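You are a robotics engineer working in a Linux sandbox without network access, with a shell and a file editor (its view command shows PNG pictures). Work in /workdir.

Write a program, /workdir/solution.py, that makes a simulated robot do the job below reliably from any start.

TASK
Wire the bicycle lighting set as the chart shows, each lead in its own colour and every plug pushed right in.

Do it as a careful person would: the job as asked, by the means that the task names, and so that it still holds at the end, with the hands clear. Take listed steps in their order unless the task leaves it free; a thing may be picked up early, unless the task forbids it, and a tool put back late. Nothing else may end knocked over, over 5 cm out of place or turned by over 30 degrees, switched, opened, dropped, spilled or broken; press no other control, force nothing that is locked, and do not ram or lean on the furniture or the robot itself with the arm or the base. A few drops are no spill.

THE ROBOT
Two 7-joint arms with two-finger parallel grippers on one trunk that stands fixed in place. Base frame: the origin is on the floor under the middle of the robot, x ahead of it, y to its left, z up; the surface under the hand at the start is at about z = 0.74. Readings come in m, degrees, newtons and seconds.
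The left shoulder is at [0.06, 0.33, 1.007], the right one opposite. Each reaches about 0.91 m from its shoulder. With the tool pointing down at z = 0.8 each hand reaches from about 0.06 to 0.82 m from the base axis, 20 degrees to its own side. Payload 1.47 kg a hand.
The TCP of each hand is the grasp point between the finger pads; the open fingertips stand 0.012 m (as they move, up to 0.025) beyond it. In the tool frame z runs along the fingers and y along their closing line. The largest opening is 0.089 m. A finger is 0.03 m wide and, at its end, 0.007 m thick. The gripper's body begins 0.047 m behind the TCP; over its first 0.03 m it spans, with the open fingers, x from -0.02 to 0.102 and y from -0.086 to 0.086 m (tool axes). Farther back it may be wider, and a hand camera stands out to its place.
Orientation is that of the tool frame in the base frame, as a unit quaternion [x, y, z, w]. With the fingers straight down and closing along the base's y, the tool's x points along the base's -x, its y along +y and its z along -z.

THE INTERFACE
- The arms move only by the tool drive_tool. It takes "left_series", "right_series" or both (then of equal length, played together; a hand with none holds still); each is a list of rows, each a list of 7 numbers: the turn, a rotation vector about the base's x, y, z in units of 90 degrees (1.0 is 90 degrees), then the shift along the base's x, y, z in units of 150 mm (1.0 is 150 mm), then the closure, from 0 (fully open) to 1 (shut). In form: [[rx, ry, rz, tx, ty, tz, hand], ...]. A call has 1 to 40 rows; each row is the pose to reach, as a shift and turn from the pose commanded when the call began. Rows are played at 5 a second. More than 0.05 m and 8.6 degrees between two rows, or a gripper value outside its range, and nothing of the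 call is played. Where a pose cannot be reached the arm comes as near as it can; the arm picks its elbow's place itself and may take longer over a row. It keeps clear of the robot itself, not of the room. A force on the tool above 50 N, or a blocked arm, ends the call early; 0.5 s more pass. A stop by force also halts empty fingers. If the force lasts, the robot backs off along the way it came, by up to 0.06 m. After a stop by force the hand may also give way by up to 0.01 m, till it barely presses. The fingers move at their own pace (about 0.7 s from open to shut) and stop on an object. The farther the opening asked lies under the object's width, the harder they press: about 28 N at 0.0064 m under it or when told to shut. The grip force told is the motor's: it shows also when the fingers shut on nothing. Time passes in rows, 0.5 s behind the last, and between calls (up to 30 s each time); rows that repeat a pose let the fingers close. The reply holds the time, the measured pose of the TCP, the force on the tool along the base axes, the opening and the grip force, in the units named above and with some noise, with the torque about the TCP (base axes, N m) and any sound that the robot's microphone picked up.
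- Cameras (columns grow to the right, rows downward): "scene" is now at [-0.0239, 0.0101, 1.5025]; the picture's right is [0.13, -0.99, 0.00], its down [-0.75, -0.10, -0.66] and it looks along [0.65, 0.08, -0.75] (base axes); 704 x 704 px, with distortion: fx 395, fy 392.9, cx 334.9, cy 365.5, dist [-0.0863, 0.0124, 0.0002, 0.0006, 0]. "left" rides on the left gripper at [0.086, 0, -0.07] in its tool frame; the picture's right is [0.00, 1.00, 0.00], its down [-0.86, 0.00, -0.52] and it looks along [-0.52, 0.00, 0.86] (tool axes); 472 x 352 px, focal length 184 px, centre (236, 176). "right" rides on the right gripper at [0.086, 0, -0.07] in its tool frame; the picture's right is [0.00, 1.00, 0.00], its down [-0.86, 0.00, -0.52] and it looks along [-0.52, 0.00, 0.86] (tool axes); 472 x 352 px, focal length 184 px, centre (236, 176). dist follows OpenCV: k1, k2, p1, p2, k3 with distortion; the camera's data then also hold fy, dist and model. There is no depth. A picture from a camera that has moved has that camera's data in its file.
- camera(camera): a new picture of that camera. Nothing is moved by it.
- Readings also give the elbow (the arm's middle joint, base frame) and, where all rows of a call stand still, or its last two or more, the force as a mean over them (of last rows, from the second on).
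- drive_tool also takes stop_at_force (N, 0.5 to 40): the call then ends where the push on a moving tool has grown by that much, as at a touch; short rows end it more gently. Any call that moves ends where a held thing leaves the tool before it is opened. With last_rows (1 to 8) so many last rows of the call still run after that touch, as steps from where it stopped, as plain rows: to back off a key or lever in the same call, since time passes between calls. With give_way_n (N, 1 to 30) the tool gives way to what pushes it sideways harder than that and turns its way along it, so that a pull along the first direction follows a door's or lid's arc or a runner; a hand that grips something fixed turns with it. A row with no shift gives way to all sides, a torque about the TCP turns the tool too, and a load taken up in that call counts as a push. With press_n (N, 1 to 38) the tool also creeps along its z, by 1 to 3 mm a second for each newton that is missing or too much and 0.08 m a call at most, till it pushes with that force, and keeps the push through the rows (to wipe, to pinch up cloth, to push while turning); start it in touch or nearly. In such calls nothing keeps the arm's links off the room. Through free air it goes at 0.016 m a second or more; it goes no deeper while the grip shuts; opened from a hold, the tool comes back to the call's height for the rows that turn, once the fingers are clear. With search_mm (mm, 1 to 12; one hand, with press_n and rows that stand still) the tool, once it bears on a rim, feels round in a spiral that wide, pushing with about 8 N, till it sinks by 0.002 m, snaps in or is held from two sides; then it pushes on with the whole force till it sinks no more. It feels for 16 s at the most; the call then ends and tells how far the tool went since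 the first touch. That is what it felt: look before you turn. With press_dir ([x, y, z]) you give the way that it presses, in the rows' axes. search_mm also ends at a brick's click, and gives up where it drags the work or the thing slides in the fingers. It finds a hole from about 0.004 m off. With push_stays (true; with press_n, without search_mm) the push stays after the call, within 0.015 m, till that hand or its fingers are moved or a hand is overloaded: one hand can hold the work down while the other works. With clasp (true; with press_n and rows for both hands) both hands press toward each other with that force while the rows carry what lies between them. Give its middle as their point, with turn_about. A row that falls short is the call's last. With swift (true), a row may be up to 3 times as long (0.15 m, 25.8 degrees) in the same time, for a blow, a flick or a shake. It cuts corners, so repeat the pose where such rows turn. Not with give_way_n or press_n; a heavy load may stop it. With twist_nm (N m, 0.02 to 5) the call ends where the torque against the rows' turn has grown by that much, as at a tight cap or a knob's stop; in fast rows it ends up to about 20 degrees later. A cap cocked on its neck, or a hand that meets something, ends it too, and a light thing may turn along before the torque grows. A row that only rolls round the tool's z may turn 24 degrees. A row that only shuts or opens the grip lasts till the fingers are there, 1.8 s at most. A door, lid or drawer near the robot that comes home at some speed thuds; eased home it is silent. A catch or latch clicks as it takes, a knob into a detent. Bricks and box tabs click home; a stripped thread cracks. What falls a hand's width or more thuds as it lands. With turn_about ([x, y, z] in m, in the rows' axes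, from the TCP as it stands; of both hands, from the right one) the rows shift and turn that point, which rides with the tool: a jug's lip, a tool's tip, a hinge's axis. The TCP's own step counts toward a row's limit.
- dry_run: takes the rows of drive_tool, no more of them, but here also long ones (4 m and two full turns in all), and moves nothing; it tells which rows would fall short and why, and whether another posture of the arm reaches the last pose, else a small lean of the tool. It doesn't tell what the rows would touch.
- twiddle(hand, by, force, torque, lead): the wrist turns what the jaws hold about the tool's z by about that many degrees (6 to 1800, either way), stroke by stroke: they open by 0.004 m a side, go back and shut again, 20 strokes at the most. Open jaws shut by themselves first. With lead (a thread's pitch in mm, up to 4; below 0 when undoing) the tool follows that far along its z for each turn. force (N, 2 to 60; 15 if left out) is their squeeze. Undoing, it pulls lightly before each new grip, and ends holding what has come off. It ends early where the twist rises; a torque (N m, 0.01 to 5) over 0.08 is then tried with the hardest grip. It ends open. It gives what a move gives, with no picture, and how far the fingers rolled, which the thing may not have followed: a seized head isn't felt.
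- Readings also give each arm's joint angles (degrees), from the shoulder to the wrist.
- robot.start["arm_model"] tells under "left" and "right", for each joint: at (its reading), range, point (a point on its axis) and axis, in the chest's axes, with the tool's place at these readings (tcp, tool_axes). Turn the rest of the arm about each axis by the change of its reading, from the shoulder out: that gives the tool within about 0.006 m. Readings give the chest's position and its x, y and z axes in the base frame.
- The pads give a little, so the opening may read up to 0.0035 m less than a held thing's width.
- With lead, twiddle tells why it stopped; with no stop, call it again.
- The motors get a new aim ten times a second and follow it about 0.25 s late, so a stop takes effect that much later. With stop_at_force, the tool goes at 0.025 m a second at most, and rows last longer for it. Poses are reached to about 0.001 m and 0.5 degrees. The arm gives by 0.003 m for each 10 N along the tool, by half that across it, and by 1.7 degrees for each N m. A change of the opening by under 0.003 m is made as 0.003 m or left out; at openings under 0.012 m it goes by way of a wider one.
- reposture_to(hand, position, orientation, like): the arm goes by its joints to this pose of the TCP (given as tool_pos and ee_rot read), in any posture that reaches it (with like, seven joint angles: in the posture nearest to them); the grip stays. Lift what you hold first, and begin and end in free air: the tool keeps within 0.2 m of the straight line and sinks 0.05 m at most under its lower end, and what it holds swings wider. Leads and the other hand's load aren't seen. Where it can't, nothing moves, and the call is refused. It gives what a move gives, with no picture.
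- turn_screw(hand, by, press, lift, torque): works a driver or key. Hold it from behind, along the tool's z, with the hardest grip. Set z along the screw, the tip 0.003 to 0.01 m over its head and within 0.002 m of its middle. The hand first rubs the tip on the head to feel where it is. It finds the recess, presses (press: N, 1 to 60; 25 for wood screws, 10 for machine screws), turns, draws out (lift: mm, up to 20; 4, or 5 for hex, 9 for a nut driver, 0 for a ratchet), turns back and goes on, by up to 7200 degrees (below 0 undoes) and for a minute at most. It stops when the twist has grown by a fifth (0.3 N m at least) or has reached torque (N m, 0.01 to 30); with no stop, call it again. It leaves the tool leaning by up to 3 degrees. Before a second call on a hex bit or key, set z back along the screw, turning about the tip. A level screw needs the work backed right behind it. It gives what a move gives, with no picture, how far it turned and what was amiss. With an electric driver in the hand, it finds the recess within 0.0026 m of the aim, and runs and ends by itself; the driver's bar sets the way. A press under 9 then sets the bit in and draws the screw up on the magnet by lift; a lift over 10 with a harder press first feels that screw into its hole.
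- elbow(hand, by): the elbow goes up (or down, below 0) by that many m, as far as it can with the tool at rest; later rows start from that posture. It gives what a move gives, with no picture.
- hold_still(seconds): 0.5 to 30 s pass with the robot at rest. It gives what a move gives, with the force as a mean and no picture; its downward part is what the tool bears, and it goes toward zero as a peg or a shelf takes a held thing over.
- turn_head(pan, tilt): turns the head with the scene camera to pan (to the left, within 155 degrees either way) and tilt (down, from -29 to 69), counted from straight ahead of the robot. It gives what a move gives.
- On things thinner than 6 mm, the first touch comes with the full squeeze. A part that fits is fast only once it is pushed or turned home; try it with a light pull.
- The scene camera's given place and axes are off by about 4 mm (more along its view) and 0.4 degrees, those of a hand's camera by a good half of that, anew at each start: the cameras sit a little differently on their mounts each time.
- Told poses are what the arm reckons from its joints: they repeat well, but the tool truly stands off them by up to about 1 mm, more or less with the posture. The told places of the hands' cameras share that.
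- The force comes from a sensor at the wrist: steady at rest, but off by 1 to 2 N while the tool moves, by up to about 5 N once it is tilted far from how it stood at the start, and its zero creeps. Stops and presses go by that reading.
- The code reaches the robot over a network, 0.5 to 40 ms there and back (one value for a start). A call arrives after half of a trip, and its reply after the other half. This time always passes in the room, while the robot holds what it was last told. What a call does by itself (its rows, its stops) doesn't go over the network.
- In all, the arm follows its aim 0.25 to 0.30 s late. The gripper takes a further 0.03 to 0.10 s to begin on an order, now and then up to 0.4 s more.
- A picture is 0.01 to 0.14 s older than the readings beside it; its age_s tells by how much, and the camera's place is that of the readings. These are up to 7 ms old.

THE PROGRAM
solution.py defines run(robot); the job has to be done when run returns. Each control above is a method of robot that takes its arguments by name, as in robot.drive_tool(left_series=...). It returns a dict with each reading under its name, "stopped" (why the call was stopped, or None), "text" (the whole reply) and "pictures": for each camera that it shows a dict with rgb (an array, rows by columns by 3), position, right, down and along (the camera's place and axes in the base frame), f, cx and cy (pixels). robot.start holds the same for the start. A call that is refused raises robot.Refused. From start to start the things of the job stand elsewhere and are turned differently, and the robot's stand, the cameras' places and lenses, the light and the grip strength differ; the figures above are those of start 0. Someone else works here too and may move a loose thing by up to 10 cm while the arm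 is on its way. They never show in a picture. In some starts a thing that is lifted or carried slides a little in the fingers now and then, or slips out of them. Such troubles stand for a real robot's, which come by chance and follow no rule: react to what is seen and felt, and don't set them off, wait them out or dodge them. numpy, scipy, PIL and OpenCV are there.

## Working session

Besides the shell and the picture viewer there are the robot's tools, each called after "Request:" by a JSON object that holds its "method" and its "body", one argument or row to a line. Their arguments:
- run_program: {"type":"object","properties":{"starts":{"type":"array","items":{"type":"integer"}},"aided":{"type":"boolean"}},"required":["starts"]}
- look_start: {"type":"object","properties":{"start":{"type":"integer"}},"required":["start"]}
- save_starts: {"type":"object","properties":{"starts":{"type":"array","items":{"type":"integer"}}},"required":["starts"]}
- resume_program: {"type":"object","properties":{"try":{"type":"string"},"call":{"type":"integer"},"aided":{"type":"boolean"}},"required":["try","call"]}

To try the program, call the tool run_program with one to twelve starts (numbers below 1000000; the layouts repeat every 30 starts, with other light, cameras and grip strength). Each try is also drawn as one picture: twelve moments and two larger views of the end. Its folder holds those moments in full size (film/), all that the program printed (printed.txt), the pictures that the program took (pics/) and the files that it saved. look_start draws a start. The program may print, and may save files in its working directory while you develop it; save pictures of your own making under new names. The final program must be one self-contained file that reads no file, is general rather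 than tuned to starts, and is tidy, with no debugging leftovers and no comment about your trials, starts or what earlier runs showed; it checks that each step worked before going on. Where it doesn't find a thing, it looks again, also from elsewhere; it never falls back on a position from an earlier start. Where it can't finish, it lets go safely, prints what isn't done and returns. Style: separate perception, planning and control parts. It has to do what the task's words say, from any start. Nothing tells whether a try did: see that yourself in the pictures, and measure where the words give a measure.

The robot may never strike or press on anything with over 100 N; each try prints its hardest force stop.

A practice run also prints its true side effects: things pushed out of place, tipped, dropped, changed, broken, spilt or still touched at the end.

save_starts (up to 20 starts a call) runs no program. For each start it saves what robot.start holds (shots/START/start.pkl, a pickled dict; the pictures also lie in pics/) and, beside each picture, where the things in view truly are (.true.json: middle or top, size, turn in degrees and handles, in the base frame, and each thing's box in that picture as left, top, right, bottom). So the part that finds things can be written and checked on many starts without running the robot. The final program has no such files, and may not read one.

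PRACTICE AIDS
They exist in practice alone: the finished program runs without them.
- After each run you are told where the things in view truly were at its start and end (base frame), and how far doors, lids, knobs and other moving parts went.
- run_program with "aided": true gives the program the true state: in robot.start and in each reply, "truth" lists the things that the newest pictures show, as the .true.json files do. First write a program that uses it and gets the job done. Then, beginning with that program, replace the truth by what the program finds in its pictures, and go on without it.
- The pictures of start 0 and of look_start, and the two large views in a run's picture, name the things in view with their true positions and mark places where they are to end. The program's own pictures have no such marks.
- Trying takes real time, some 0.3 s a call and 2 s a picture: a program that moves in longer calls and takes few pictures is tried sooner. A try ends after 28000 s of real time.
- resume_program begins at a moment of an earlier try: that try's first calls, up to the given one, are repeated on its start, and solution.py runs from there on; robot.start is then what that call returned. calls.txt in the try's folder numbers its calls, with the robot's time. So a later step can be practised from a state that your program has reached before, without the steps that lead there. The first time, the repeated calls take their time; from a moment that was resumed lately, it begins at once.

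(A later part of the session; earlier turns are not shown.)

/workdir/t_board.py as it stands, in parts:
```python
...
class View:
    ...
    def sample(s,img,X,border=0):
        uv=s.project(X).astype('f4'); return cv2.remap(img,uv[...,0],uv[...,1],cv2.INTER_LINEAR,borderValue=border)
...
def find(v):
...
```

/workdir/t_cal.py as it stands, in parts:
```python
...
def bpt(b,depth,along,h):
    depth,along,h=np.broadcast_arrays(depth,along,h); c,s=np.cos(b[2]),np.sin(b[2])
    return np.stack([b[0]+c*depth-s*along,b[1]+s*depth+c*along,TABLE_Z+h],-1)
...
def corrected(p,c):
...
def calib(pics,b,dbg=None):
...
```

```bash
cd /workdir && cat > t_chart.py <<'E'
import pickle,sys,numpy as np,cv2
from t_board import *
from t_cal import bpt,calib,corrected
def chart(v,b):
    a,h=np.meshgrid(np.arange(.36,-.36,-.002),np.arange(.46,.07,-.002))
    X=bpt(b,0.09,a,h); im=v.sample(v.rgb,X); g=im.min(2)
    _,m=cv2.threshold(cv2.GaussianBlur(g,(0,0),1),0,255,cv2.THRESH_OTSU+cv2.THRESH_BINARY)
    lvl=np.percentile(g[m>0],70); m=(g>0.72*lvl).astype('u1')
    cs,_=cv2.findContours(m,cv2.RETR_EXTERNAL,cv2.CHAIN_APPROX_NONE); c=max(cs,key=cv2.contourArea)
    f=np.zeros_like(m); cv2.drawContours(f,[c],-1,1,-1); f=cv2.morphologyEx(cv2.morphologyEx(f,cv2.MORPH_CLOSE,np.ones((3,3))),cv2.MORPH_OPEN,np.ones((15,15)))
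    ys,xs=np.nonzero(f); q=np.float32([(xs[i],ys[i]) for i in(np.argmin(xs+ys),np.argmax(xs-ys),np.argmax(xs+ys),np.argmin(xs-ys))])
    H=cv2.getPerspectiveTransform(np.float32([(0,0),(480,0),(480,360),(0,360)]),q)
    g2=cv2.perspectiveTransform(np.stack(np.meshgrid(np.arange(480),np.arange(360)),-1).astype('f4'),H)
    return v.sample(v.rgb,bpt(b,0.09,.36-.002*g2[...,0],.46-.002*g2[...,1])),im
if __name__=='__main__':
    out=[];lab=[]
    for run in sys.argv[1:]:
        L=pickle.load(open(run+'/log.pkl','rb')); v=View(L[0][1]); b,_=find(v)
        c,im=chart(v,b); out.append(c); row=[]
        for side,ks in(('left',(0,1,2)),('right',(9,10,11))):
            pics=[p for c,p,r,t in L if c==side]; x,_,_=calib(pics[:4],b); hv=corrected(pics[0],x[3:])
            for k in ks:
                a,h=np.meshgrid(np.arange(.03,-.03,-.00025),np.arange(.032,.012,-.00025)); row.append(hv.sample(hv.rgb,bpt(x,0,SOCKET_ALONG[k]+a,h)))
        lab.append(np.hstack(row))
    cv2.imwrite('v/a.png',np.vstack([np.hstack(out)]+lab)[...,::-1])
E
python3 t_chart.py runs/006_start{0,12,22}
```

```text
(no output)
```

View /workdir/v/a.png

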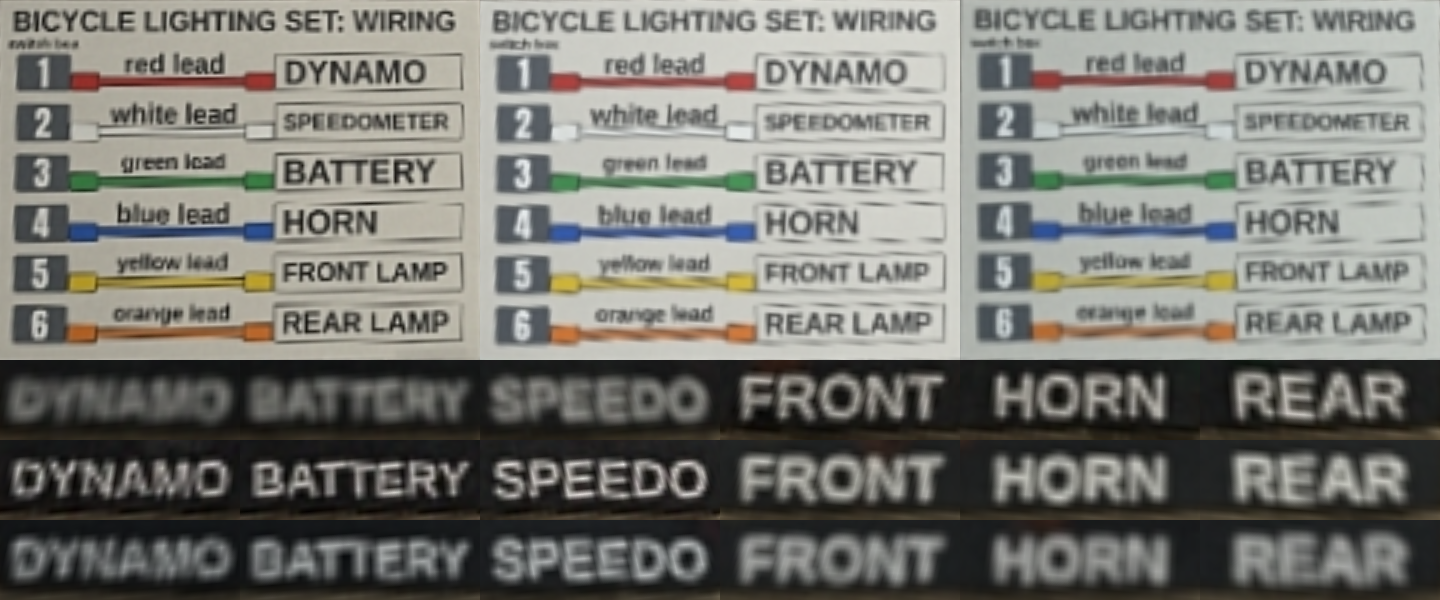

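```bash
cd /workdir && ls -la && cat devlib.py kin.py t_board.py
```

```text
total 80
drwxr-xr-x  8 agent agent 4096 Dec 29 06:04 .
drwxr-xr-x 22 root  root  4096 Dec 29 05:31 ..
drwxr-xr-x  2 agent agent 4096 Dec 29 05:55 __pycache__
-rw-r--r--  1 agent agent 2201 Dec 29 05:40 devlib.py
-rw-r--r--  1 agent agent 1395 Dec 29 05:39 geo1.py
-rw-r--r--  1 agent agent 1053 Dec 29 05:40 geo2.py
-rw-r--r--  1 agent agent 2077 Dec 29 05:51 kin.py
-rw-r--r--  1 agent agent  491 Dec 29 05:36 mont.py
drwxr-xr-x  2 agent agent 4096 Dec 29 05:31 pics
drwxr-xr-x  9 agent agent 4096 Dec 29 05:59 runs
drwxr-xr-x 32 agent agent 4096 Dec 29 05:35 shots
-rw-r--r--  1 agent agent 1744 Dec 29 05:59 solution.py
drwxr-xr-x  3 agent agent 4096 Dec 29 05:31 start0
-rw-r--r--  1 agent agent  698 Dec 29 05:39 stats.py
-rw-r--r--  1 agent agent 2835 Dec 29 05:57 t_board.py
-rw-r--r--  1 agent agent 3285 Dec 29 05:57 t_cal.py
-rw-r--r--  1 agent agent 1694 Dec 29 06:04 t_chart.py
-rw-r--r--  1 agent agent 1445 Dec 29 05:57 t_col.py
-rw-r--r--  1 agent agent  786 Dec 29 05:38 tile.py
drwxr-xr-x  2 agent agent 4096 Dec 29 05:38 v
import numpy as np, pickle, os, time
from scipy.spatial.transform import Rotation as Rot
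DOWN=Rot.from_quat([0,1,0,0])
def ori(yaw=0,pitch=0,roll=0): return Rot.from_euler('z',yaw,degrees=True)*Rot.from_euler('y',-pitch,degrees=True)*Rot.from_euler('x',roll,degrees=True)*DOWN
class D:
    def __init__(s,robot):
        s.robot=robot; s.r=robot.start; s.log=[]; s.g={k:1-s.r[k+'_grip_width']/0.089 for k in('left','right')}
    def pos(s,side): return np.array(s.r[side+'_tool_pos'])
    def rot(s,side): return Rot.from_quat(s.r[side+'_ee_rot'])
    def show(s,side,tag=''):
        r=s.r
        extra={k:v for k,v in r.items() if not k.startswith(('left','right','chest','head')) and k not in('text','truth','pictures','t','stopped')}
        print(tag,'t',r['t'],side,r[side+'_tool_pos'],'F',r[side+'_wrist_force'],'T',r[side+'_ft_torque'],'w',r[side+'_grip_width'],r[side+'_grip_force'],r['stopped'],extra,flush=True)
    def move(s,side,p,R=None,w=None,step=0.03,hold=2,tag='',**kw):
        p0=s.pos(side); R0=s.rot(side)
        if R is None: R=R0
        if w is not None: s.g[side]=float(np.clip(1-w/0.089,0,1))
        d=np.array(p)-p0; a=(R*R0.inv()).as_rotvec()
        n=int(max(1,np.ceil(np.linalg.norm(d)/step),np.ceil(np.degrees(np.linalg.norm(a))/7)))
        rows=[list(a*k/n/(np.pi/2))+list(d*k/n/0.15)+[s.g[side]] for k in range(1,n+1)]
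        rows+=[rows[-1]]*hold
        s.r=s.robot.drive_tool(**{side+'_series':rows[:40]},**kw); s.show(side,tag); return s.r
    def rel(s,side,d,w=None,n=1,hold=0,tag='',**kw):
        if w is not None: s.g[side]=float(np.clip(1-w/0.089,0,1))
        rows=[[0,0,0]+list(np.array(d)*k/n/0.15)+[s.g[side]] for k in range(1,n+1)]
        rows+=[rows[-1]]*hold
        s.r=s.robot.drive_tool(**{side+'_series':rows},**kw); s.show(side,tag); return s.r
    def cam(s,c,name=None):
        r=s.robot.camera(camera=c); s.log.append((c,r['pictures'][c],{k:v for k,v in s.r.items() if k not in('pictures',)},r.get('truth')))
        if name and r.get('truth'): print('  truth',[(t['centre'],t['yaw'],t['tilt']) for t in r['truth'] if t['name']==name+' plug'])
        return r['pictures'][c]
    def save(s): pickle.dump(s.log,open('log.pkl','wb'))
import numpy as np, pickle
from scipy.spatial.transform import Rotation as Rot
from devlib import ori
def rodr(a,t):
    K=np.array([[0,-a[2],a[1]],[a[2],0,-a[0]],[-a[1],a[0],0]]); return np.eye(3)+np.sin(t)*K+(1-np.cos(t))*K@K
class Kin:
    def __init__(s,start,side):
        m=start['arm_model'][side]; C=np.array(start['chest axes']).T; c=np.array(start['chest position'])
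        s.at=np.array(m['at']); s.rng=np.array(m['range']); s.pt=np.array(m['point'])@C.T+c; s.ax=np.array(m['axis'])@C.T
        s.ax/=np.linalg.norm(s.ax,axis=1)[:,None]
        s.tcp=C@m['tcp']+c; s.R=C@np.array(m['tool_axes']).T
    def fk(s,q):
        R=np.eye(3);t=np.zeros(3);P=[];A=[]
        for i in range(7):
            P.append(R@s.pt[i]+t);A.append(R@s.ax[i])
            Q=rodr(s.ax[i],np.radians(q[i]-s.at[i])); t=t+R@(s.pt[i]-Q@s.pt[i]); R=R@Q
        return R@s.tcp+t,R@s.R,np.array(P),np.array(A)
    def ik(s,p,R,q,fix=None):
        q=np.array(q,float)
        for it in range(60):
            pp,RR,P,A=s.fk(q)
            e=np.r_[p-pp,0.3*Rot.from_matrix(R@RR.T).as_rotvec()]
            if np.abs(e).max()<1e-4: return q,True
            J=np.vstack([np.cross(A,pp-P).T,0.3*A.T])
            if fix is not None: J[:,fix]=0
            dq=J.T@np.linalg.solve(J@J.T+1e-4*np.eye(6),e)
            q+=np.degrees(dq)*min(1,0.3/np.abs(dq).max())
        return q,False
if __name__=='__main__':
    np.set_printoptions(precision=0,suppress=True,linewidth=200)
    st=pickle.load(open('shots/0/start.pkl','rb'))
    for side,sg in(('left',1),('right',-1)):
        K=Kin(st,side)
        for p in ([0.45,0.33,0.77],[0.59,0.4,0.8],[0.59,0.2,0.8],[0.59,0.0,0.8],[0.59,-0.1,0.8],[0.71,0.4,0.8],[0.71,0.1,0.8],[0.71,0.0,0.8],[0.71,-0.05,0.8],[0.71,-0.1,0.8]):
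            p=np.array(p)*[1,sg,1]; az=np.degrees(np.arctan2(p[1]-0.33*sg,p[0]-0.06))
            out=[]
            for j3 in(-80,-40,0,40,80):
                q,ok=K.ik(p,ori(0).as_matrix(),[-sg*az-j3,40,j3,100,0,50,-170],fix=2)
                out.append(str(q) if ok else '-')
            print(side,p*100,round(az),*out)
import pickle, numpy as np, cv2, time
TABLE_Z=0.74
SOCKET_ALONG=np.array([350,255,160,85,51,17,-17,-51,-85,-160,-255,-350])/1000
class View:
    def __init__(s,p):
        s.rgb=np.asarray(p['rgb']); s.pos=np.array(p['position'],float); s.axes=np.array([p['right'],p['down'],p['along']],float)
        s.f=np.array([p['f'],p.get('fy',p['f'])]); s.c=np.array([p['cx'],p['cy']]); s.dist=p.get('dist')
    def project(s,X):
        d=(X-s.pos)@s.axes.T; z=np.maximum(d[...,2:],1e-3); n=d[...,:2]/z
        if s.dist is not None:
            k1,k2,p1,p2,k3=s.dist; x,y=n[...,0],n[...,1]; r=np.minimum(x*x+y*y,3); g=1+r*(k1+r*(k2+r*k3))
            n=np.stack([x*g+2*p1*x*y+p2*(r+2*x*x),y*g+p1*(r+2*y*y)+2*p2*x*y],-1)
        return n*s.f+s.c
    def sample(s,img,X,border=0):
        uv=s.project(X).astype('f4'); return cv2.remap(img,uv[...,0],uv[...,1],cv2.INTER_LINEAR,borderValue=border)
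def pattern():
    P=[]
    for a in SOCKET_ALONG:
        if abs(a)>0.1:
            for da in(-.022,0,.022):
                P+=[(0,a+da,.034,-1),(0,a+da,.05,-1),(-.025,a+da,0,.6)]
            P+=[(0,a+da,.021,.2) for da in (-.012,0,.012)]
            P+=[(-.004,a+da,.012,.3) for da in (-.046,.046)]
        else:
            P+=[(0,a,.058,1),(0,a+.017,.058,-.3),(0,a-.017,.058,-.3),(0,a,.03,-.3),(-.025,a,0,.6),(.012,a,.071,1)]
    return np.array(P)
def place(poses,P):
    c,s=np.cos(poses[:,2:]),np.sin(poses[:,2:])
    return np.stack([poses[:,:1]+c*P[:,0]-s*P[:,1],poses[:,1:2]+s*P[:,0]+c*P[:,1],0*c+P[:,2]+TABLE_Z],-1)
def find(v):
    L=np.log(v.rgb.mean(2).astype('f4')+10); P=pattern(); w=P[:,3]-P[:,3].mean(); w/=np.linalg.norm(w)
    def score(poses,img):
        out=[]
        for i in range(0,len(poses),8000):
            g=v.sample(img,place(poses[i:i+8000],P)); g-=g.mean(1,keepdims=True); out.append(g@w/(np.linalg.norm(g,axis=1)+0.5))
        return np.concatenate(out)
    grid=lambda *a:np.stack(np.meshgrid(*a),-1).reshape(-1,3)
    G=grid(np.arange(.45,.9,.008),np.arange(-.3,.3,.012),np.radians(np.arange(-24,25,2.)))
    s=score(G,cv2.GaussianBlur(L,(0,0),1.5))
    d=grid(np.arange(-4,5)*.002,np.arange(-4,5)*.002,np.radians(np.arange(-4,5)*.3))
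    G=(G[np.argsort(-s)[:12],None]+d).reshape(-1,3); s=score(G,cv2.GaussianBlur(L,(0,0),0.6))
    return G[s.argmax()],s.max()
if __name__=='__main__':
    out=[]
    for s in range(30):
        v=View(pickle.load(open(f'shots/{s}/start.pkl','rb'))['pictures']['scene']); t=time.time()
        b,sc=find(v); print(s,b[:2].round(3),np.degrees(b[2]).round(1),round(sc,2),round(time.time()-t,1))
        a,z=np.meshgrid(np.arange(.42,-.42,-.001),np.arange(.085,0,-.001))
        X=place(b[None],np.stack([0*a,a,z],-1).reshape(-1,3)).reshape(*a.shape,3); out.append(v.sample(v.rgb,X))
    cv2.imwrite('v/a.png',np.hstack([np.vstack(out[:15]),np.vstack(out[15:])])[...,::-1])
```

```bash
cd /workdir && cat t_cal.py t_chart.py t_col.py tile.py && cat solution.py && ls runs v
```

```text
import pickle,sys, numpy as np, cv2, time
from t_board import *
from scipy.optimize import least_squares
from scipy.spatial.transform import Rotation as Rot
np.set_printoptions(precision=2,suppress=True,linewidth=200)
def bpt(b,depth,along,h):
    depth,along,h=np.broadcast_arrays(depth,along,h); c,s=np.cos(b[2]),np.sin(b[2])
    return np.stack([b[0]+c*depth-s*along,b[1]+s*depth+c*along,TABLE_Z+h],-1)
RES=0.0005
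def ring_template(k):
    r=np.hypot(*np.meshgrid(*[np.arange(-11,12)*RES]*2))
    t=np.where(r<0.0023,-1.0+0.5*k,np.where(r<0.0034,k,0.0)).astype('f4')
    return cv2.GaussianBlur(t,(0,0),1.2)
def rings(v,b,reach,dbg=None):
    L=np.log(v.rgb.mean(2).astype('f4')+15)
    n=int(reach/RES); g=np.arange(-n-11,n+12)*RES; maps={}
    for k,a in enumerate(SOCKET_ALONG):
        c=bpt(b,0,a,0.04); uv=v.project(c); d=c-v.pos
        if not(10<uv[0]<462 and 10<uv[1]<300) or np.linalg.norm(d)>0.32 or d@[np.cos(b[2]),np.sin(b[2]),0]<0.5*np.linalg.norm(d): continue
        da,dh=np.meshgrid(g,g); p=v.sample(L,bpt(b,0,a+da,0.04+dh))
        maps[k]=cv2.matchTemplate(p,ring_template(1.0 if abs(a)>0.1 else 0.25),cv2.TM_CCOEFF_NORMED)
        if dbg is not None: dbg.append(cv2.resize(cv2.normalize(p,None,0,255,cv2.NORM_MINMAX),(90,90)))
    if not maps: return {}
    tot=sum(cv2.dilate(np.maximum(m,0)**2,np.ones((5,5))) for m in maps.values())
    i0,j0=np.unravel_index(tot.argmax(),tot.shape); out={}
    I,J=np.indices(tot.shape)
    for k,m in maps.items():
        mm=np.where(np.hypot(I-i0,J-j0)<=7,m,-1); i,j=np.unravel_index(mm.argmax(),m.shape)
        if m[i,j]<0.55 or min(i,j)<1 or max(i,j)>=2*n or m[i,j]<m[i-1:i+2,j-1:j+2].max(): continue
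        pk=lambda a,b,c:0.5*(a-c)/(a-2*b+c)
        di=pk(*m[i-1:i+2,j]);dj=pk(*m[i,j-1:j+2])
        out[k]=(v.project(bpt(b,0,SOCKET_ALONG[k]+(j+dj-n)*RES,0.04+(i+di-n)*RES)),m[i,j])
    return out
def corrected(p,c):
    v=View(p); v.c=v.c-0.5; v.pos=v.pos+c[:3]@v.axes; v.axes=Rot.from_rotvec(c[3:]).as_matrix()@v.axes; return v
def calib(pics,b,dbg=None):
    x=np.r_[b,np.zeros(6)]
    for reach in(0.028,0.009,0.004):
        obs=[rings(corrected(p,x[3:]),x[:3],reach,dbg if reach<0.01 else None) for p in (pics[:1] if reach>0.01 else pics)]
        def res(x):
            r=[x[3:6]/0.003*0.3,x[6:]/0.004*0.3]
            for p,o in zip(pics,obs):
                v=corrected(p,x[3:])
                for k,(uv,_) in o.items(): r.append(v.project(bpt(x,0,SOCKET_ALONG[k],0.04))-uv)
            return np.concatenate(r)
        s=least_squares(res,x,loss='soft_l1',f_scale=0.7,x_scale=0.003); x=s.x
    return x,obs,s.fun[6:].reshape(-1,2)
if __name__=='__main__':
    rows=[]
    for run in sys.argv[1:]:
        L=pickle.load(open(run+'/log.pkl','rb'))
        b,_=find(View(L[0][1]))
        for side in('left','right'):
            pics=[p for c,p,r,t in L if c==side]; dbg=[]
            for sel in (range(6),range(4)):
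                x,obs,r=calib([pics[i] for i in sel],b,dbg)
                print(run,side,'board',x[:2]*1000,np.degrees(x[2]).round(2),'cam',x[3:6]*1000,np.degrees(x[6:]),'n',[len(o) for o in obs],'rms',r.std(0),'ncc',np.median([q[1] for o in obs for q in o.values()]).round(2))
            rows.append(np.hstack((dbg+[dbg[0]*0]*20)[:18]))
    cv2.imwrite('v/a.png',np.vstack(rows))
import pickle,sys,numpy as np,cv2
from t_board import *
from t_cal import bpt,calib,corrected
def chart(v,b):
    a,h=np.meshgrid(np.arange(.36,-.36,-.002),np.arange(.46,.07,-.002))
    X=bpt(b,0.09,a,h); im=v.sample(v.rgb,X); g=im.min(2)
    _,m=cv2.threshold(cv2.GaussianBlur(g,(0,0),1),0,255,cv2.THRESH_OTSU+cv2.THRESH_BINARY)
    lvl=np.percentile(g[m>0],70); m=(g>0.72*lvl).astype('u1')
    cs,_=cv2.findContours(m,cv2.RETR_EXTERNAL,cv2.CHAIN_APPROX_NONE); c=max(cs,key=cv2.contourArea)
    f=np.zeros_like(m); cv2.drawContours(f,[c],-1,1,-1); f=cv2.morphologyEx(cv2.morphologyEx(f,cv2.MORPH_CLOSE,np.ones((3,3))),cv2.MORPH_OPEN,np.ones((15,15)))
    ys,xs=np.nonzero(f); q=np.float32([(xs[i],ys[i]) for i in(np.argmin(xs+ys),np.argmax(xs-ys),np.argmax(xs+ys),np.argmin(xs-ys))])
    H=cv2.getPerspectiveTransform(np.float32([(0,0),(480,0),(480,360),(0,360)]),q)
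    g2=cv2.perspectiveTransform(np.stack(np.meshgrid(np.arange(480),np.arange(360)),-1).astype('f4'),H)
    return v.sample(v.rgb,bpt(b,0.09,.36-.002*g2[...,0],.46-.002*g2[...,1])),im
if __name__=='__main__':
    out=[];lab=[]
    for run in sys.argv[1:]:
        L=pickle.load(open(run+'/log.pkl','rb')); v=View(L[0][1]); b,_=find(v)
        c,im=chart(v,b); out.append(c); row=[]
        for side,ks in(('left',(0,1,2)),('right',(9,10,11))):
            pics=[p for c,p,r,t in L if c==side]; x,_,_=calib(pics[:4],b); hv=corrected(pics[0],x[3:])
            for k in ks:
                a,h=np.meshgrid(np.arange(.03,-.03,-.00025),np.arange(.032,.012,-.00025)); row.append(hv.sample(hv.rgb,bpt(x,0,SOCKET_ALONG[k]+a,h)))
        lab.append(np.hstack(row))
    cv2.imwrite('v/a.png',np.vstack([np.hstack(out)]+lab)[...,::-1])
import pickle,json,numpy as np,cv2,colorsys
from t_board import *
from collections import defaultdict
np.set_printoptions(precision=2,suppress=True,linewidth=200)
D=defaultdict(list); TB=[]
for s in range(30):
    st=pickle.load(open(f'shots/{s}/start.pkl','rb')); T=json.load(open(f'shots/{s}/pics/000_scene.true.json'))['things']
    for c in('scene','left','right'):
        v=View(st['pictures'][c])
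        x,y=np.meshgrid(np.arange(.42,.56,.005),np.arange(-.4,.4,.005)); X=np.stack([x,y,0*x+.74],-1)
        px=v.sample(v.rgb,X).reshape(-1,3); px=px[px.min(1)>0]; tb=np.median(px,0); TB.append(tb)
        im=cv2.GaussianBlur(v.rgb,(0,0),0.7)/tb
        for t in T:
            if 'plug' in t['name'] or 'orange' in t['name']:
                cs=[np.array(t['centre'])] if 'plug' in t['name'] else [np.array(k)+[.022,0,0] for k in sorted(t['corners'])[-2:]]
                for cc in cs:
                    u,w=v.project(cc).astype(int)
                    if not(8<u<im.shape[1]-8 and 8<w<(200 if c!='scene' else 600)): continue
                    p=im[w-4:w+5,u-4:u+5].reshape(-1,3); n=t['name'].split()[0]
                    q=p[np.argsort(p.min(1) if n=='white' else np.ptp(p,axis=1))[-5]]
                    h,sa,va=colorsys.rgb_to_hsv(*q); D[n].append([(h*360+60)%360-60,sa,va,np.ptp(q),*q])
print('table',np.percentile(TB,[0,10,50,90,100],axis=0))
for n,a in D.items(): print(n,len(a)); print(np.percentile(a,[5,50,95],axis=0))
import sys, cv2, numpy as np
def tile(files,out,cols=2,scale=1.5,crop=None):
    ims=[]
    for f in files:
        im=cv2.imread(f) if isinstance(f,str) else f
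        if crop: im=im[crop[1]:crop[3],crop[0]:crop[2]]
        im=cv2.resize(im,None,fx=scale,fy=scale,interpolation=cv2.INTER_CUBIC)
        if isinstance(f,str): cv2.putText(im,f.split('/')[-1],(5,15),0,0.5,(0,255,255),1)
        ims.append(im)
    h=max(i.shape[0] for i in ims); w=max(i.shape[1] for i in ims)
    ims=[cv2.copyMakeBorder(i,0,h-i.shape[0],0,w-i.shape[1],0) for i in ims]
    while len(ims)%cols: ims.append(ims[0]*0)
    cv2.imwrite(out,np.vstack([np.hstack(ims[i:i+cols]) for i in range(0,len(ims),cols)]))
if __name__=='__main__':
    tile(sys.argv[4:],sys.argv[1],int(sys.argv[2]),float(sys.argv[3]))
import sys; sys.path.insert(0,'/workdir')
from devlib import *
def run(robot):
    sys.stdout=open('dbg.txt','w')
    d=D(robot)
    d.r=robot.reposture_to(hand='right',position=[0.46,-0.56,0.95],orientation=list(ori(-60,6).as_quat()),like=[-45,-7,17,131,-5,46,-144])
    c=np.array([0.532,0.159]); yaw=16; ax=np.array([np.cos(np.radians(yaw)),np.sin(np.radians(yaw))])
    g=c-0.0065*ax
    d.r=robot.reposture_to(hand='left',position=[*g,0.86],orientation=list(ori(yaw,6).as_quat()),like=[-10,20,35,120,-25,40,-130])
    d.move('left',[*g,0.79],ori(yaw,6),w=0.026,hold=3); d.cam('left')
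    d.move('left',[*g,0.755],ori(yaw,6),stop_at_force=3,step=0.004,tag='touch')
    d.r=robot.hold_still(seconds=0.5); d.show('left')
    d.move('left',[*g,0.7685],ori(yaw,6),hold=3); d.cam('left')
    d.rel('left',[0,0,0],w=0,hold=1,tag='grip'); d.cam('left','red')
    dz=d.pos('left')[2]-0.7465
    d.move('left',[*g,0.82],ori(yaw,6)); d.cam('left','red')
    p=np.array([0.610-0.025-0.0065,0.135,0.780+dz])
    def attempt(dy,dz,pitch=0,**kw):
        R=ori(0,6+pitch); tip=ori(0,6).inv().apply([0.0315,0,0.780-p[2]])
        q=np.array([0.610,0.135+dy,0.780+dz])-R.apply(tip)
        d.r=robot.hold_still(seconds=0.5)
        d.move('left',q-[0.004,0,0],R,hold=4,tag=f'--- {dy} {dz} {pitch} {kw}'); d.cam('left','red')
        d.rel('left',[0,0,0],n=8,press_n=8,press_dir=[1,0,0],tag='press',**kw); print('   tip',(d.pos('left')+d.rot('left').apply(tip)-[0.61,0.135,0.78]).round(4)*1000); d.cam('left','red')
        d.rel('left',[-0.016,0,0],n=2,hold=1,tag='back')
    for a in [(0,0),(0.002,0),(0.003,0),(0.004,0),(0,0.002),(0,0.003),(0,-0.002),(0,-0.003),(0,-0.004),(0,0,6),(0,0,-6)]: attempt(*a)
    attempt(0.004,0.003,search_mm=6)
    d.save()
runs:
003_start0
004_start0
005_start0
006_start0
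006_start12
006_start22
007_start0

v:
a.png
b.png
m0.png
m1.png
m2.png
m3.png
m4.png
z.png
```

```bash
cd /workdir && cat shots/3/pics/000_scene.true.json | head -c 2500; echo; python -c "
import pickle
st=pickle.load(open('shots/3/start.pkl','rb'))
print({k:(v if k not in('pictures','text','truth') else '..') for k,v in st.items()})
"; python tile.py v/a.png 2 1.2 runs/006_start0/pics/*scene.png runs/006_start12/pics/*scene.png; ls runs/006_start0/pics
```

```text
{"time_s": 0.0, "things": [{"name": "red lead", "centre": [0.434, -0.004, 0.743], "corners": [[0.371, 0.051, 0.742], [0.361, -0.014, 0.742], [0.543, -0.044, 0.746], [0.525, 0.02, 0.746]], "top_z": 0.747, "box": [292, 345, 344, 423]}, {"name": "red plug", "centre": [0.547, 0.026, 0.746], "size": [0.013, 0.013, 0.05], "yaw": -75.0, "tilt": 90, "foot_top_z": [0.74, 0.753], "box": [301, 336, 310, 353]}, {"name": "red plug", "centre": [0.565, -0.038, 0.746], "size": [0.013, 0.013, 0.05], "yaw": -75.0, "tilt": 90, "foot_top_z": [0.74, 0.753], "box": [329, 328, 339, 345]}, {"name": "green lead", "centre": [0.416, -0.475, 0.743], "corners": [[0.509, -0.423, 0.746], [0.342, -0.456, 0.742], [0.364, -0.526, 0.742], [0.522, -0.488, 0.746]], "top_z": 0.747, "box": [507, 342, 575, 417]}, {"name": "green plug", "centre": [0.531, -0.419, 0.746], "size": [0.013, 0.013, 0.05], "yaw": -79.0, "tilt": 90, "foot_top_z": [0.74, 0.753], "box": [497, 332, 509, 349]}, {"name": "green plug", "centre": [0.544, -0.483, 0.746], "size": [0.013, 0.013, 0.05], "yaw": -79.0, "tilt": 90, "foot_top_z": [0.74, 0.753], "box": [521, 326, 534, 343]}, {"name": "white lead", "centre": [0.445, 0.389, 0.743], "corners": [[0.393, 0.446, 0.742], [0.373, 0.376, 0.742], [0.526, 0.32, 0.746], [0.551, 0.381, 0.746]], "top_z": 0.747, "box": [101, 352, 173,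 429]}, {"name": "white plug", "centre": [0.572, 0.372, 0.746], "size": [0.013, 0.013, 0.05], "yaw": -112.0, "tilt": 90, "foot_top_z": [0.74, 0.753], "box": [146, 336, 160, 353]}, {"name": "white plug", "centre": [0.547, 0.311, 0.746], "size": [0.013, 0.013, 0.05], "yaw": -112.0, "tilt": 90, "foot_top_z": [0.74, 0.753], "box": [170, 343, 184, 361]}, {"name": "yellow lead", "centre": [0.35, -0.08, 0.743], "corners": [[0.291, -0.03, 0.742], [0.274, -0.096, 0.742], [0.444, -0.13, 0.746], [0.456, -0.065, 0.746]], "top_z": 0.747, "box": [333, 377, 389, 461]}, {"name": "yellow plug", "centre": [0.478, -0.069, 0.746], "size": [0.013, 0.013, 0.05], "yaw": -100.0, "tilt": 90, "foot_top_z": [0.74, 0.753], "box": [347, 358, 354, 378]}, {"name": "yellow plug", "centre": [0.466, -0.134, 0.746], "size": [0.013, 0.013, 0.05], "yaw": -100.0, "tilt": 90, "foot_top_z": [0.74, 0.753], "box": [378, 361, 385, 381]}, {"name": "blue lead", "centre": [0.431, 0.171, 0.743], "corners": [[0.397, 0.232, 0.742], [0.352, 0.175, 0.742], [0.508, 0.097, 0.746], [0.536, 0.157, 0.746]], "top_z": 0.747, "box": [205, 351, 273, 430]}, {"name": "blue plug", "centre": [0.557, 0.147, 0.746], "si
{'stopped': None, 'text': '..', 't': 0.0, 'left_tool_pos': [0.3707, 0.1259, 1.1123], 'left_ee_rot': [0.0, 1.0, 0.0, 0.0], 'left_wrist_force': [0.0, 0.0, 0.0], 'left_ft_torque': [0.0, 0.0, 0.0], 'left_grip_width': 0.0887, 'left_grip_force': 0.1, 'left_joint angles': [60.5, -21.8, -21.3, 112.9, -7.7, 87.5, -139.1], 'left_elbow': [0.045, 0.3938, 1.2969], 'right_tool_pos': [0.346, -0.1836, 1.1075], 'right_ee_rot': [0.0, 1.0, 0.0, 0.0], 'right_wrist_force': [0.0, 0.0, 0.0], 'right_ft_torque': [0.0, 0.0, 0.0], 'right_grip_width': 0.0887, 'right_grip_force': 0.1, 'right_joint angles': [62.5, -33.7, -24.3, 121.0, -13.2, 90.3, -138.2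], 'right_elbow': [0.0221, -0.4489, 1.2771], 'chest position': [0.0001, 0.0002, 1.0069], 'chest axes': [[1.0, 0.0, 0.0], [0.0, 1.0, 0.0], [0.0, 0.0, 1.0]], 'head pan, tilt': [-3.9, 55.4], 'pictures': '..', 'arm_model': {'left': {'at': [60.48, -21.76, -21.26, 112.91, -7.72, 87.49, -139.09], 'range': [[-175.0, 175.0], [-116.0, 118.0], [-175.0, 175.0], [-3.0, 181.0], [-175.0, 175.0], [-95.0, 178.0], [-175.0, 175.0]], 'point': [[0.06, 0.33, 0.0], [0.06, 0.33, 0.0], [0.0065, 0.4245, 0.2721], [0.0454, 0.3944, 0.2903], [0.3132, 0.1758, 0.3521], [0.3132, 0.1758, 0.3521], [0.3707, 0.1259, 0.2552]], 'axis': [[0.0, 0.0, -1.0], [0.8702, 0.4927, 0.0], [0.1827, -0.3226, -0.9288], [0.645, 0.7523, -0.1344], [-0.7546, 0.6547, 0.0433], [0.6554, 0.7553, -0.0003], [-0.0002, 0.0005, 1.0]], 'slides': [False, False, False, False, False, False, False], 'tcp': [0.3707, 0.1259, 0.1054], 'tool_axes': [[-1.0, 0.0005, -0.0002], [0.0005, 1.0, -0.0005], [0.0002, -0.0005, -1.0]]}, 'right': {'at': [62.46, -33.67, -24.31, 120.96, -13.19, 90.3, -138.21], 'range': [[-175.0, 175.0], [-116.0, 118.0], [-175.0, 175.0], [-3.0, 181.0], [-175.0, 175.0], [-95.0, 178.0], [-175.0, 175.0]], 'point': [[0.06, -0.33, 0.0], [0.06, -0.33, 0.0], [-0.0151, -0.474, 0.2439], [0.0225, -0.4487, 0.2704], [0.2893, -0.2339, 0.3476], [0.2893, -0.2339, 0.3476], [0.346, -0.1832, 0.2505]], 'axis': [[0.0, 0.0, 1.0], [-0.8867, 0.4623, 0.0], [-0.2563, -0.4916, 0.8323], [-0.6498, 0.7251, 0.2282], [0.7455, 0.6665, 0.005], [-0.6665, 0.7455, 0.0], [-0.0001, -0.0001, -1.0]], 'slides': [False, False, False, False, False, False, False], 'tcp': [0.346, -0.1833, 0.1007], 'tool_axes': [[-1.0, -0.0001, 0.0001], [-0.0001, 1.0, -0.0001], [-0.0001, -0.0001, -1.0]]}}}
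000_left.json
000_left.png
000_right.json
000_right.png
000_scene.json
000_scene.png
005_scene.json
005_scene.png
007_left.json
007_left.png
010_left.json
010_left.png
012_left.json
012_left.png
015_left.json
015_left.png
018_left.json
018_left.png
020_left.json
020_left.png
024_right.json
024_right.png
026_right.json
026_right.png
029_right.json
029_right.png
031_right.json
031_right.png
034_right.json
034_right.png
037_right.json
037_right.png
```

View /workdir/v/a.png

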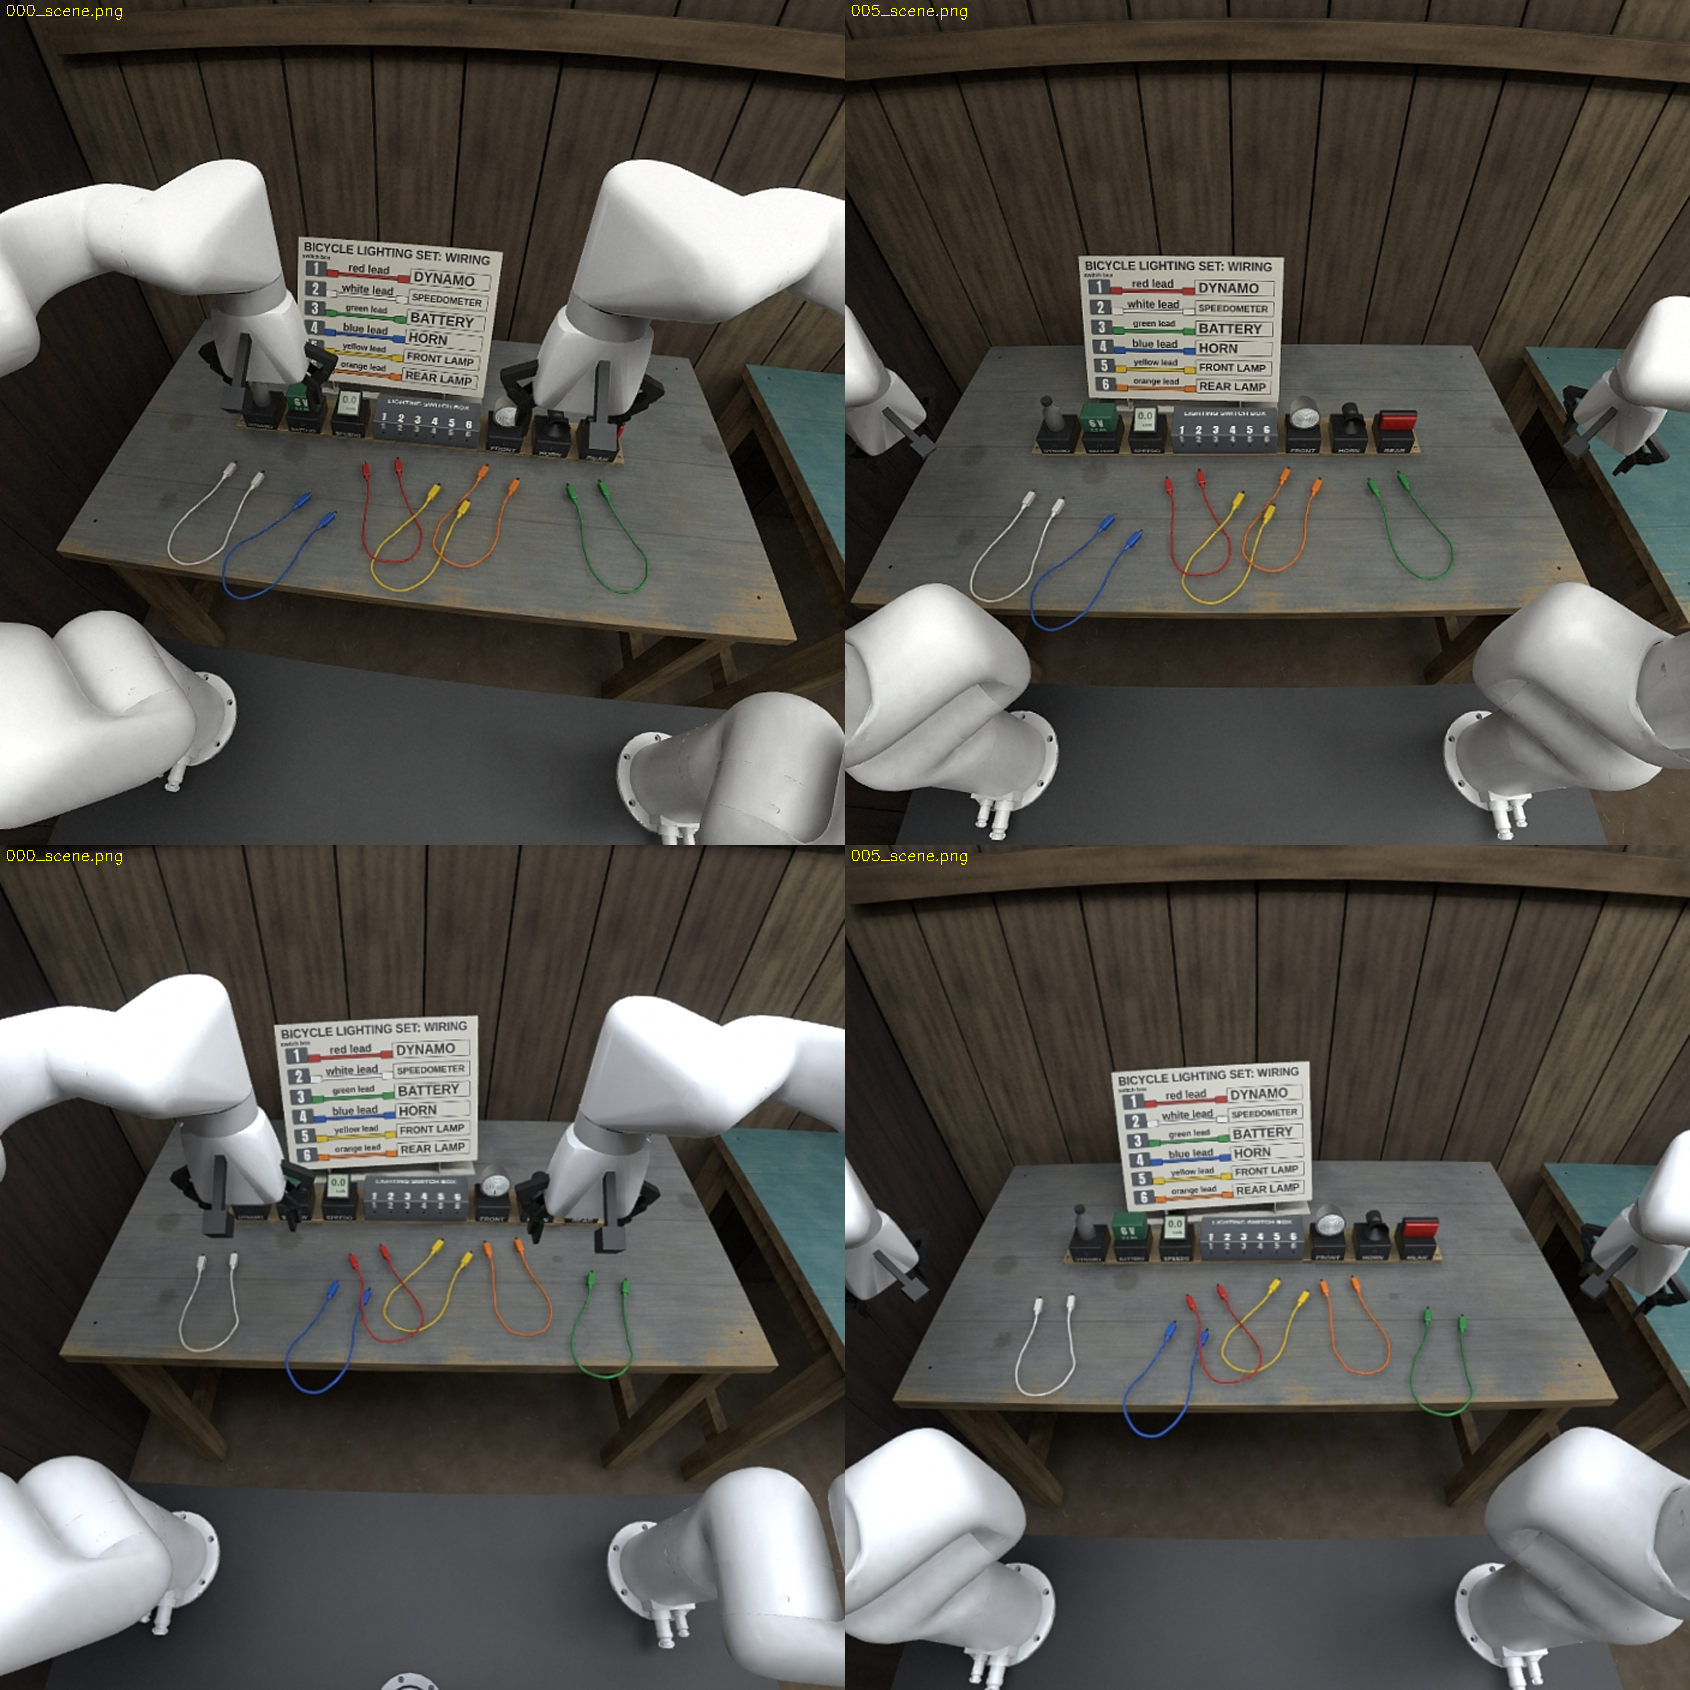

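```bash
cd /workdir && ls runs/005_start0/pics/*.png | wc -l; ls runs/005_start0/pics/*.png | head -60 | xargs -n1 basename | tr '\n' ' '; python tile.py v/a.png 4 1.0 $(ls runs/005_start0/pics/*.png | grep -v scene | sed -n 3,18p)
```

```text
113
000_left.png 000_right.png 000_scene.png 004_scene.png 006_left.png 009_left.png 012_left.png 014_left.png 017_left.png 018_scene.png 020_left.png 024_left.png 028_left.png 031_scene.png 032_scene.png 034_left.png 037_left.png 040_left.png 042_left.png 045_left.png 046_scene.png 048_left.png 052_left.png 056_left.png 059_scene.png 060_scene.png 063_right.png 065_right.png 068_right.png 071_right.png 073_right.png 074_scene.png 076_right.png 080_right.png 084_right.png 087_scene.png 088_scene.png 090_right.png 093_right.png 096_right.png 098_right.png 101_right.png 102_scene.png 104_right.png 108_right.png 112_right.png 115_scene.png 116_scene.png 118_left.png 120_left.png 124_left.png 126_left.png 128_left.png 129_scene.png 131_left.png 134_left.png 139_left.png 141_scene.png 142_scene.png 144_left.png 
```

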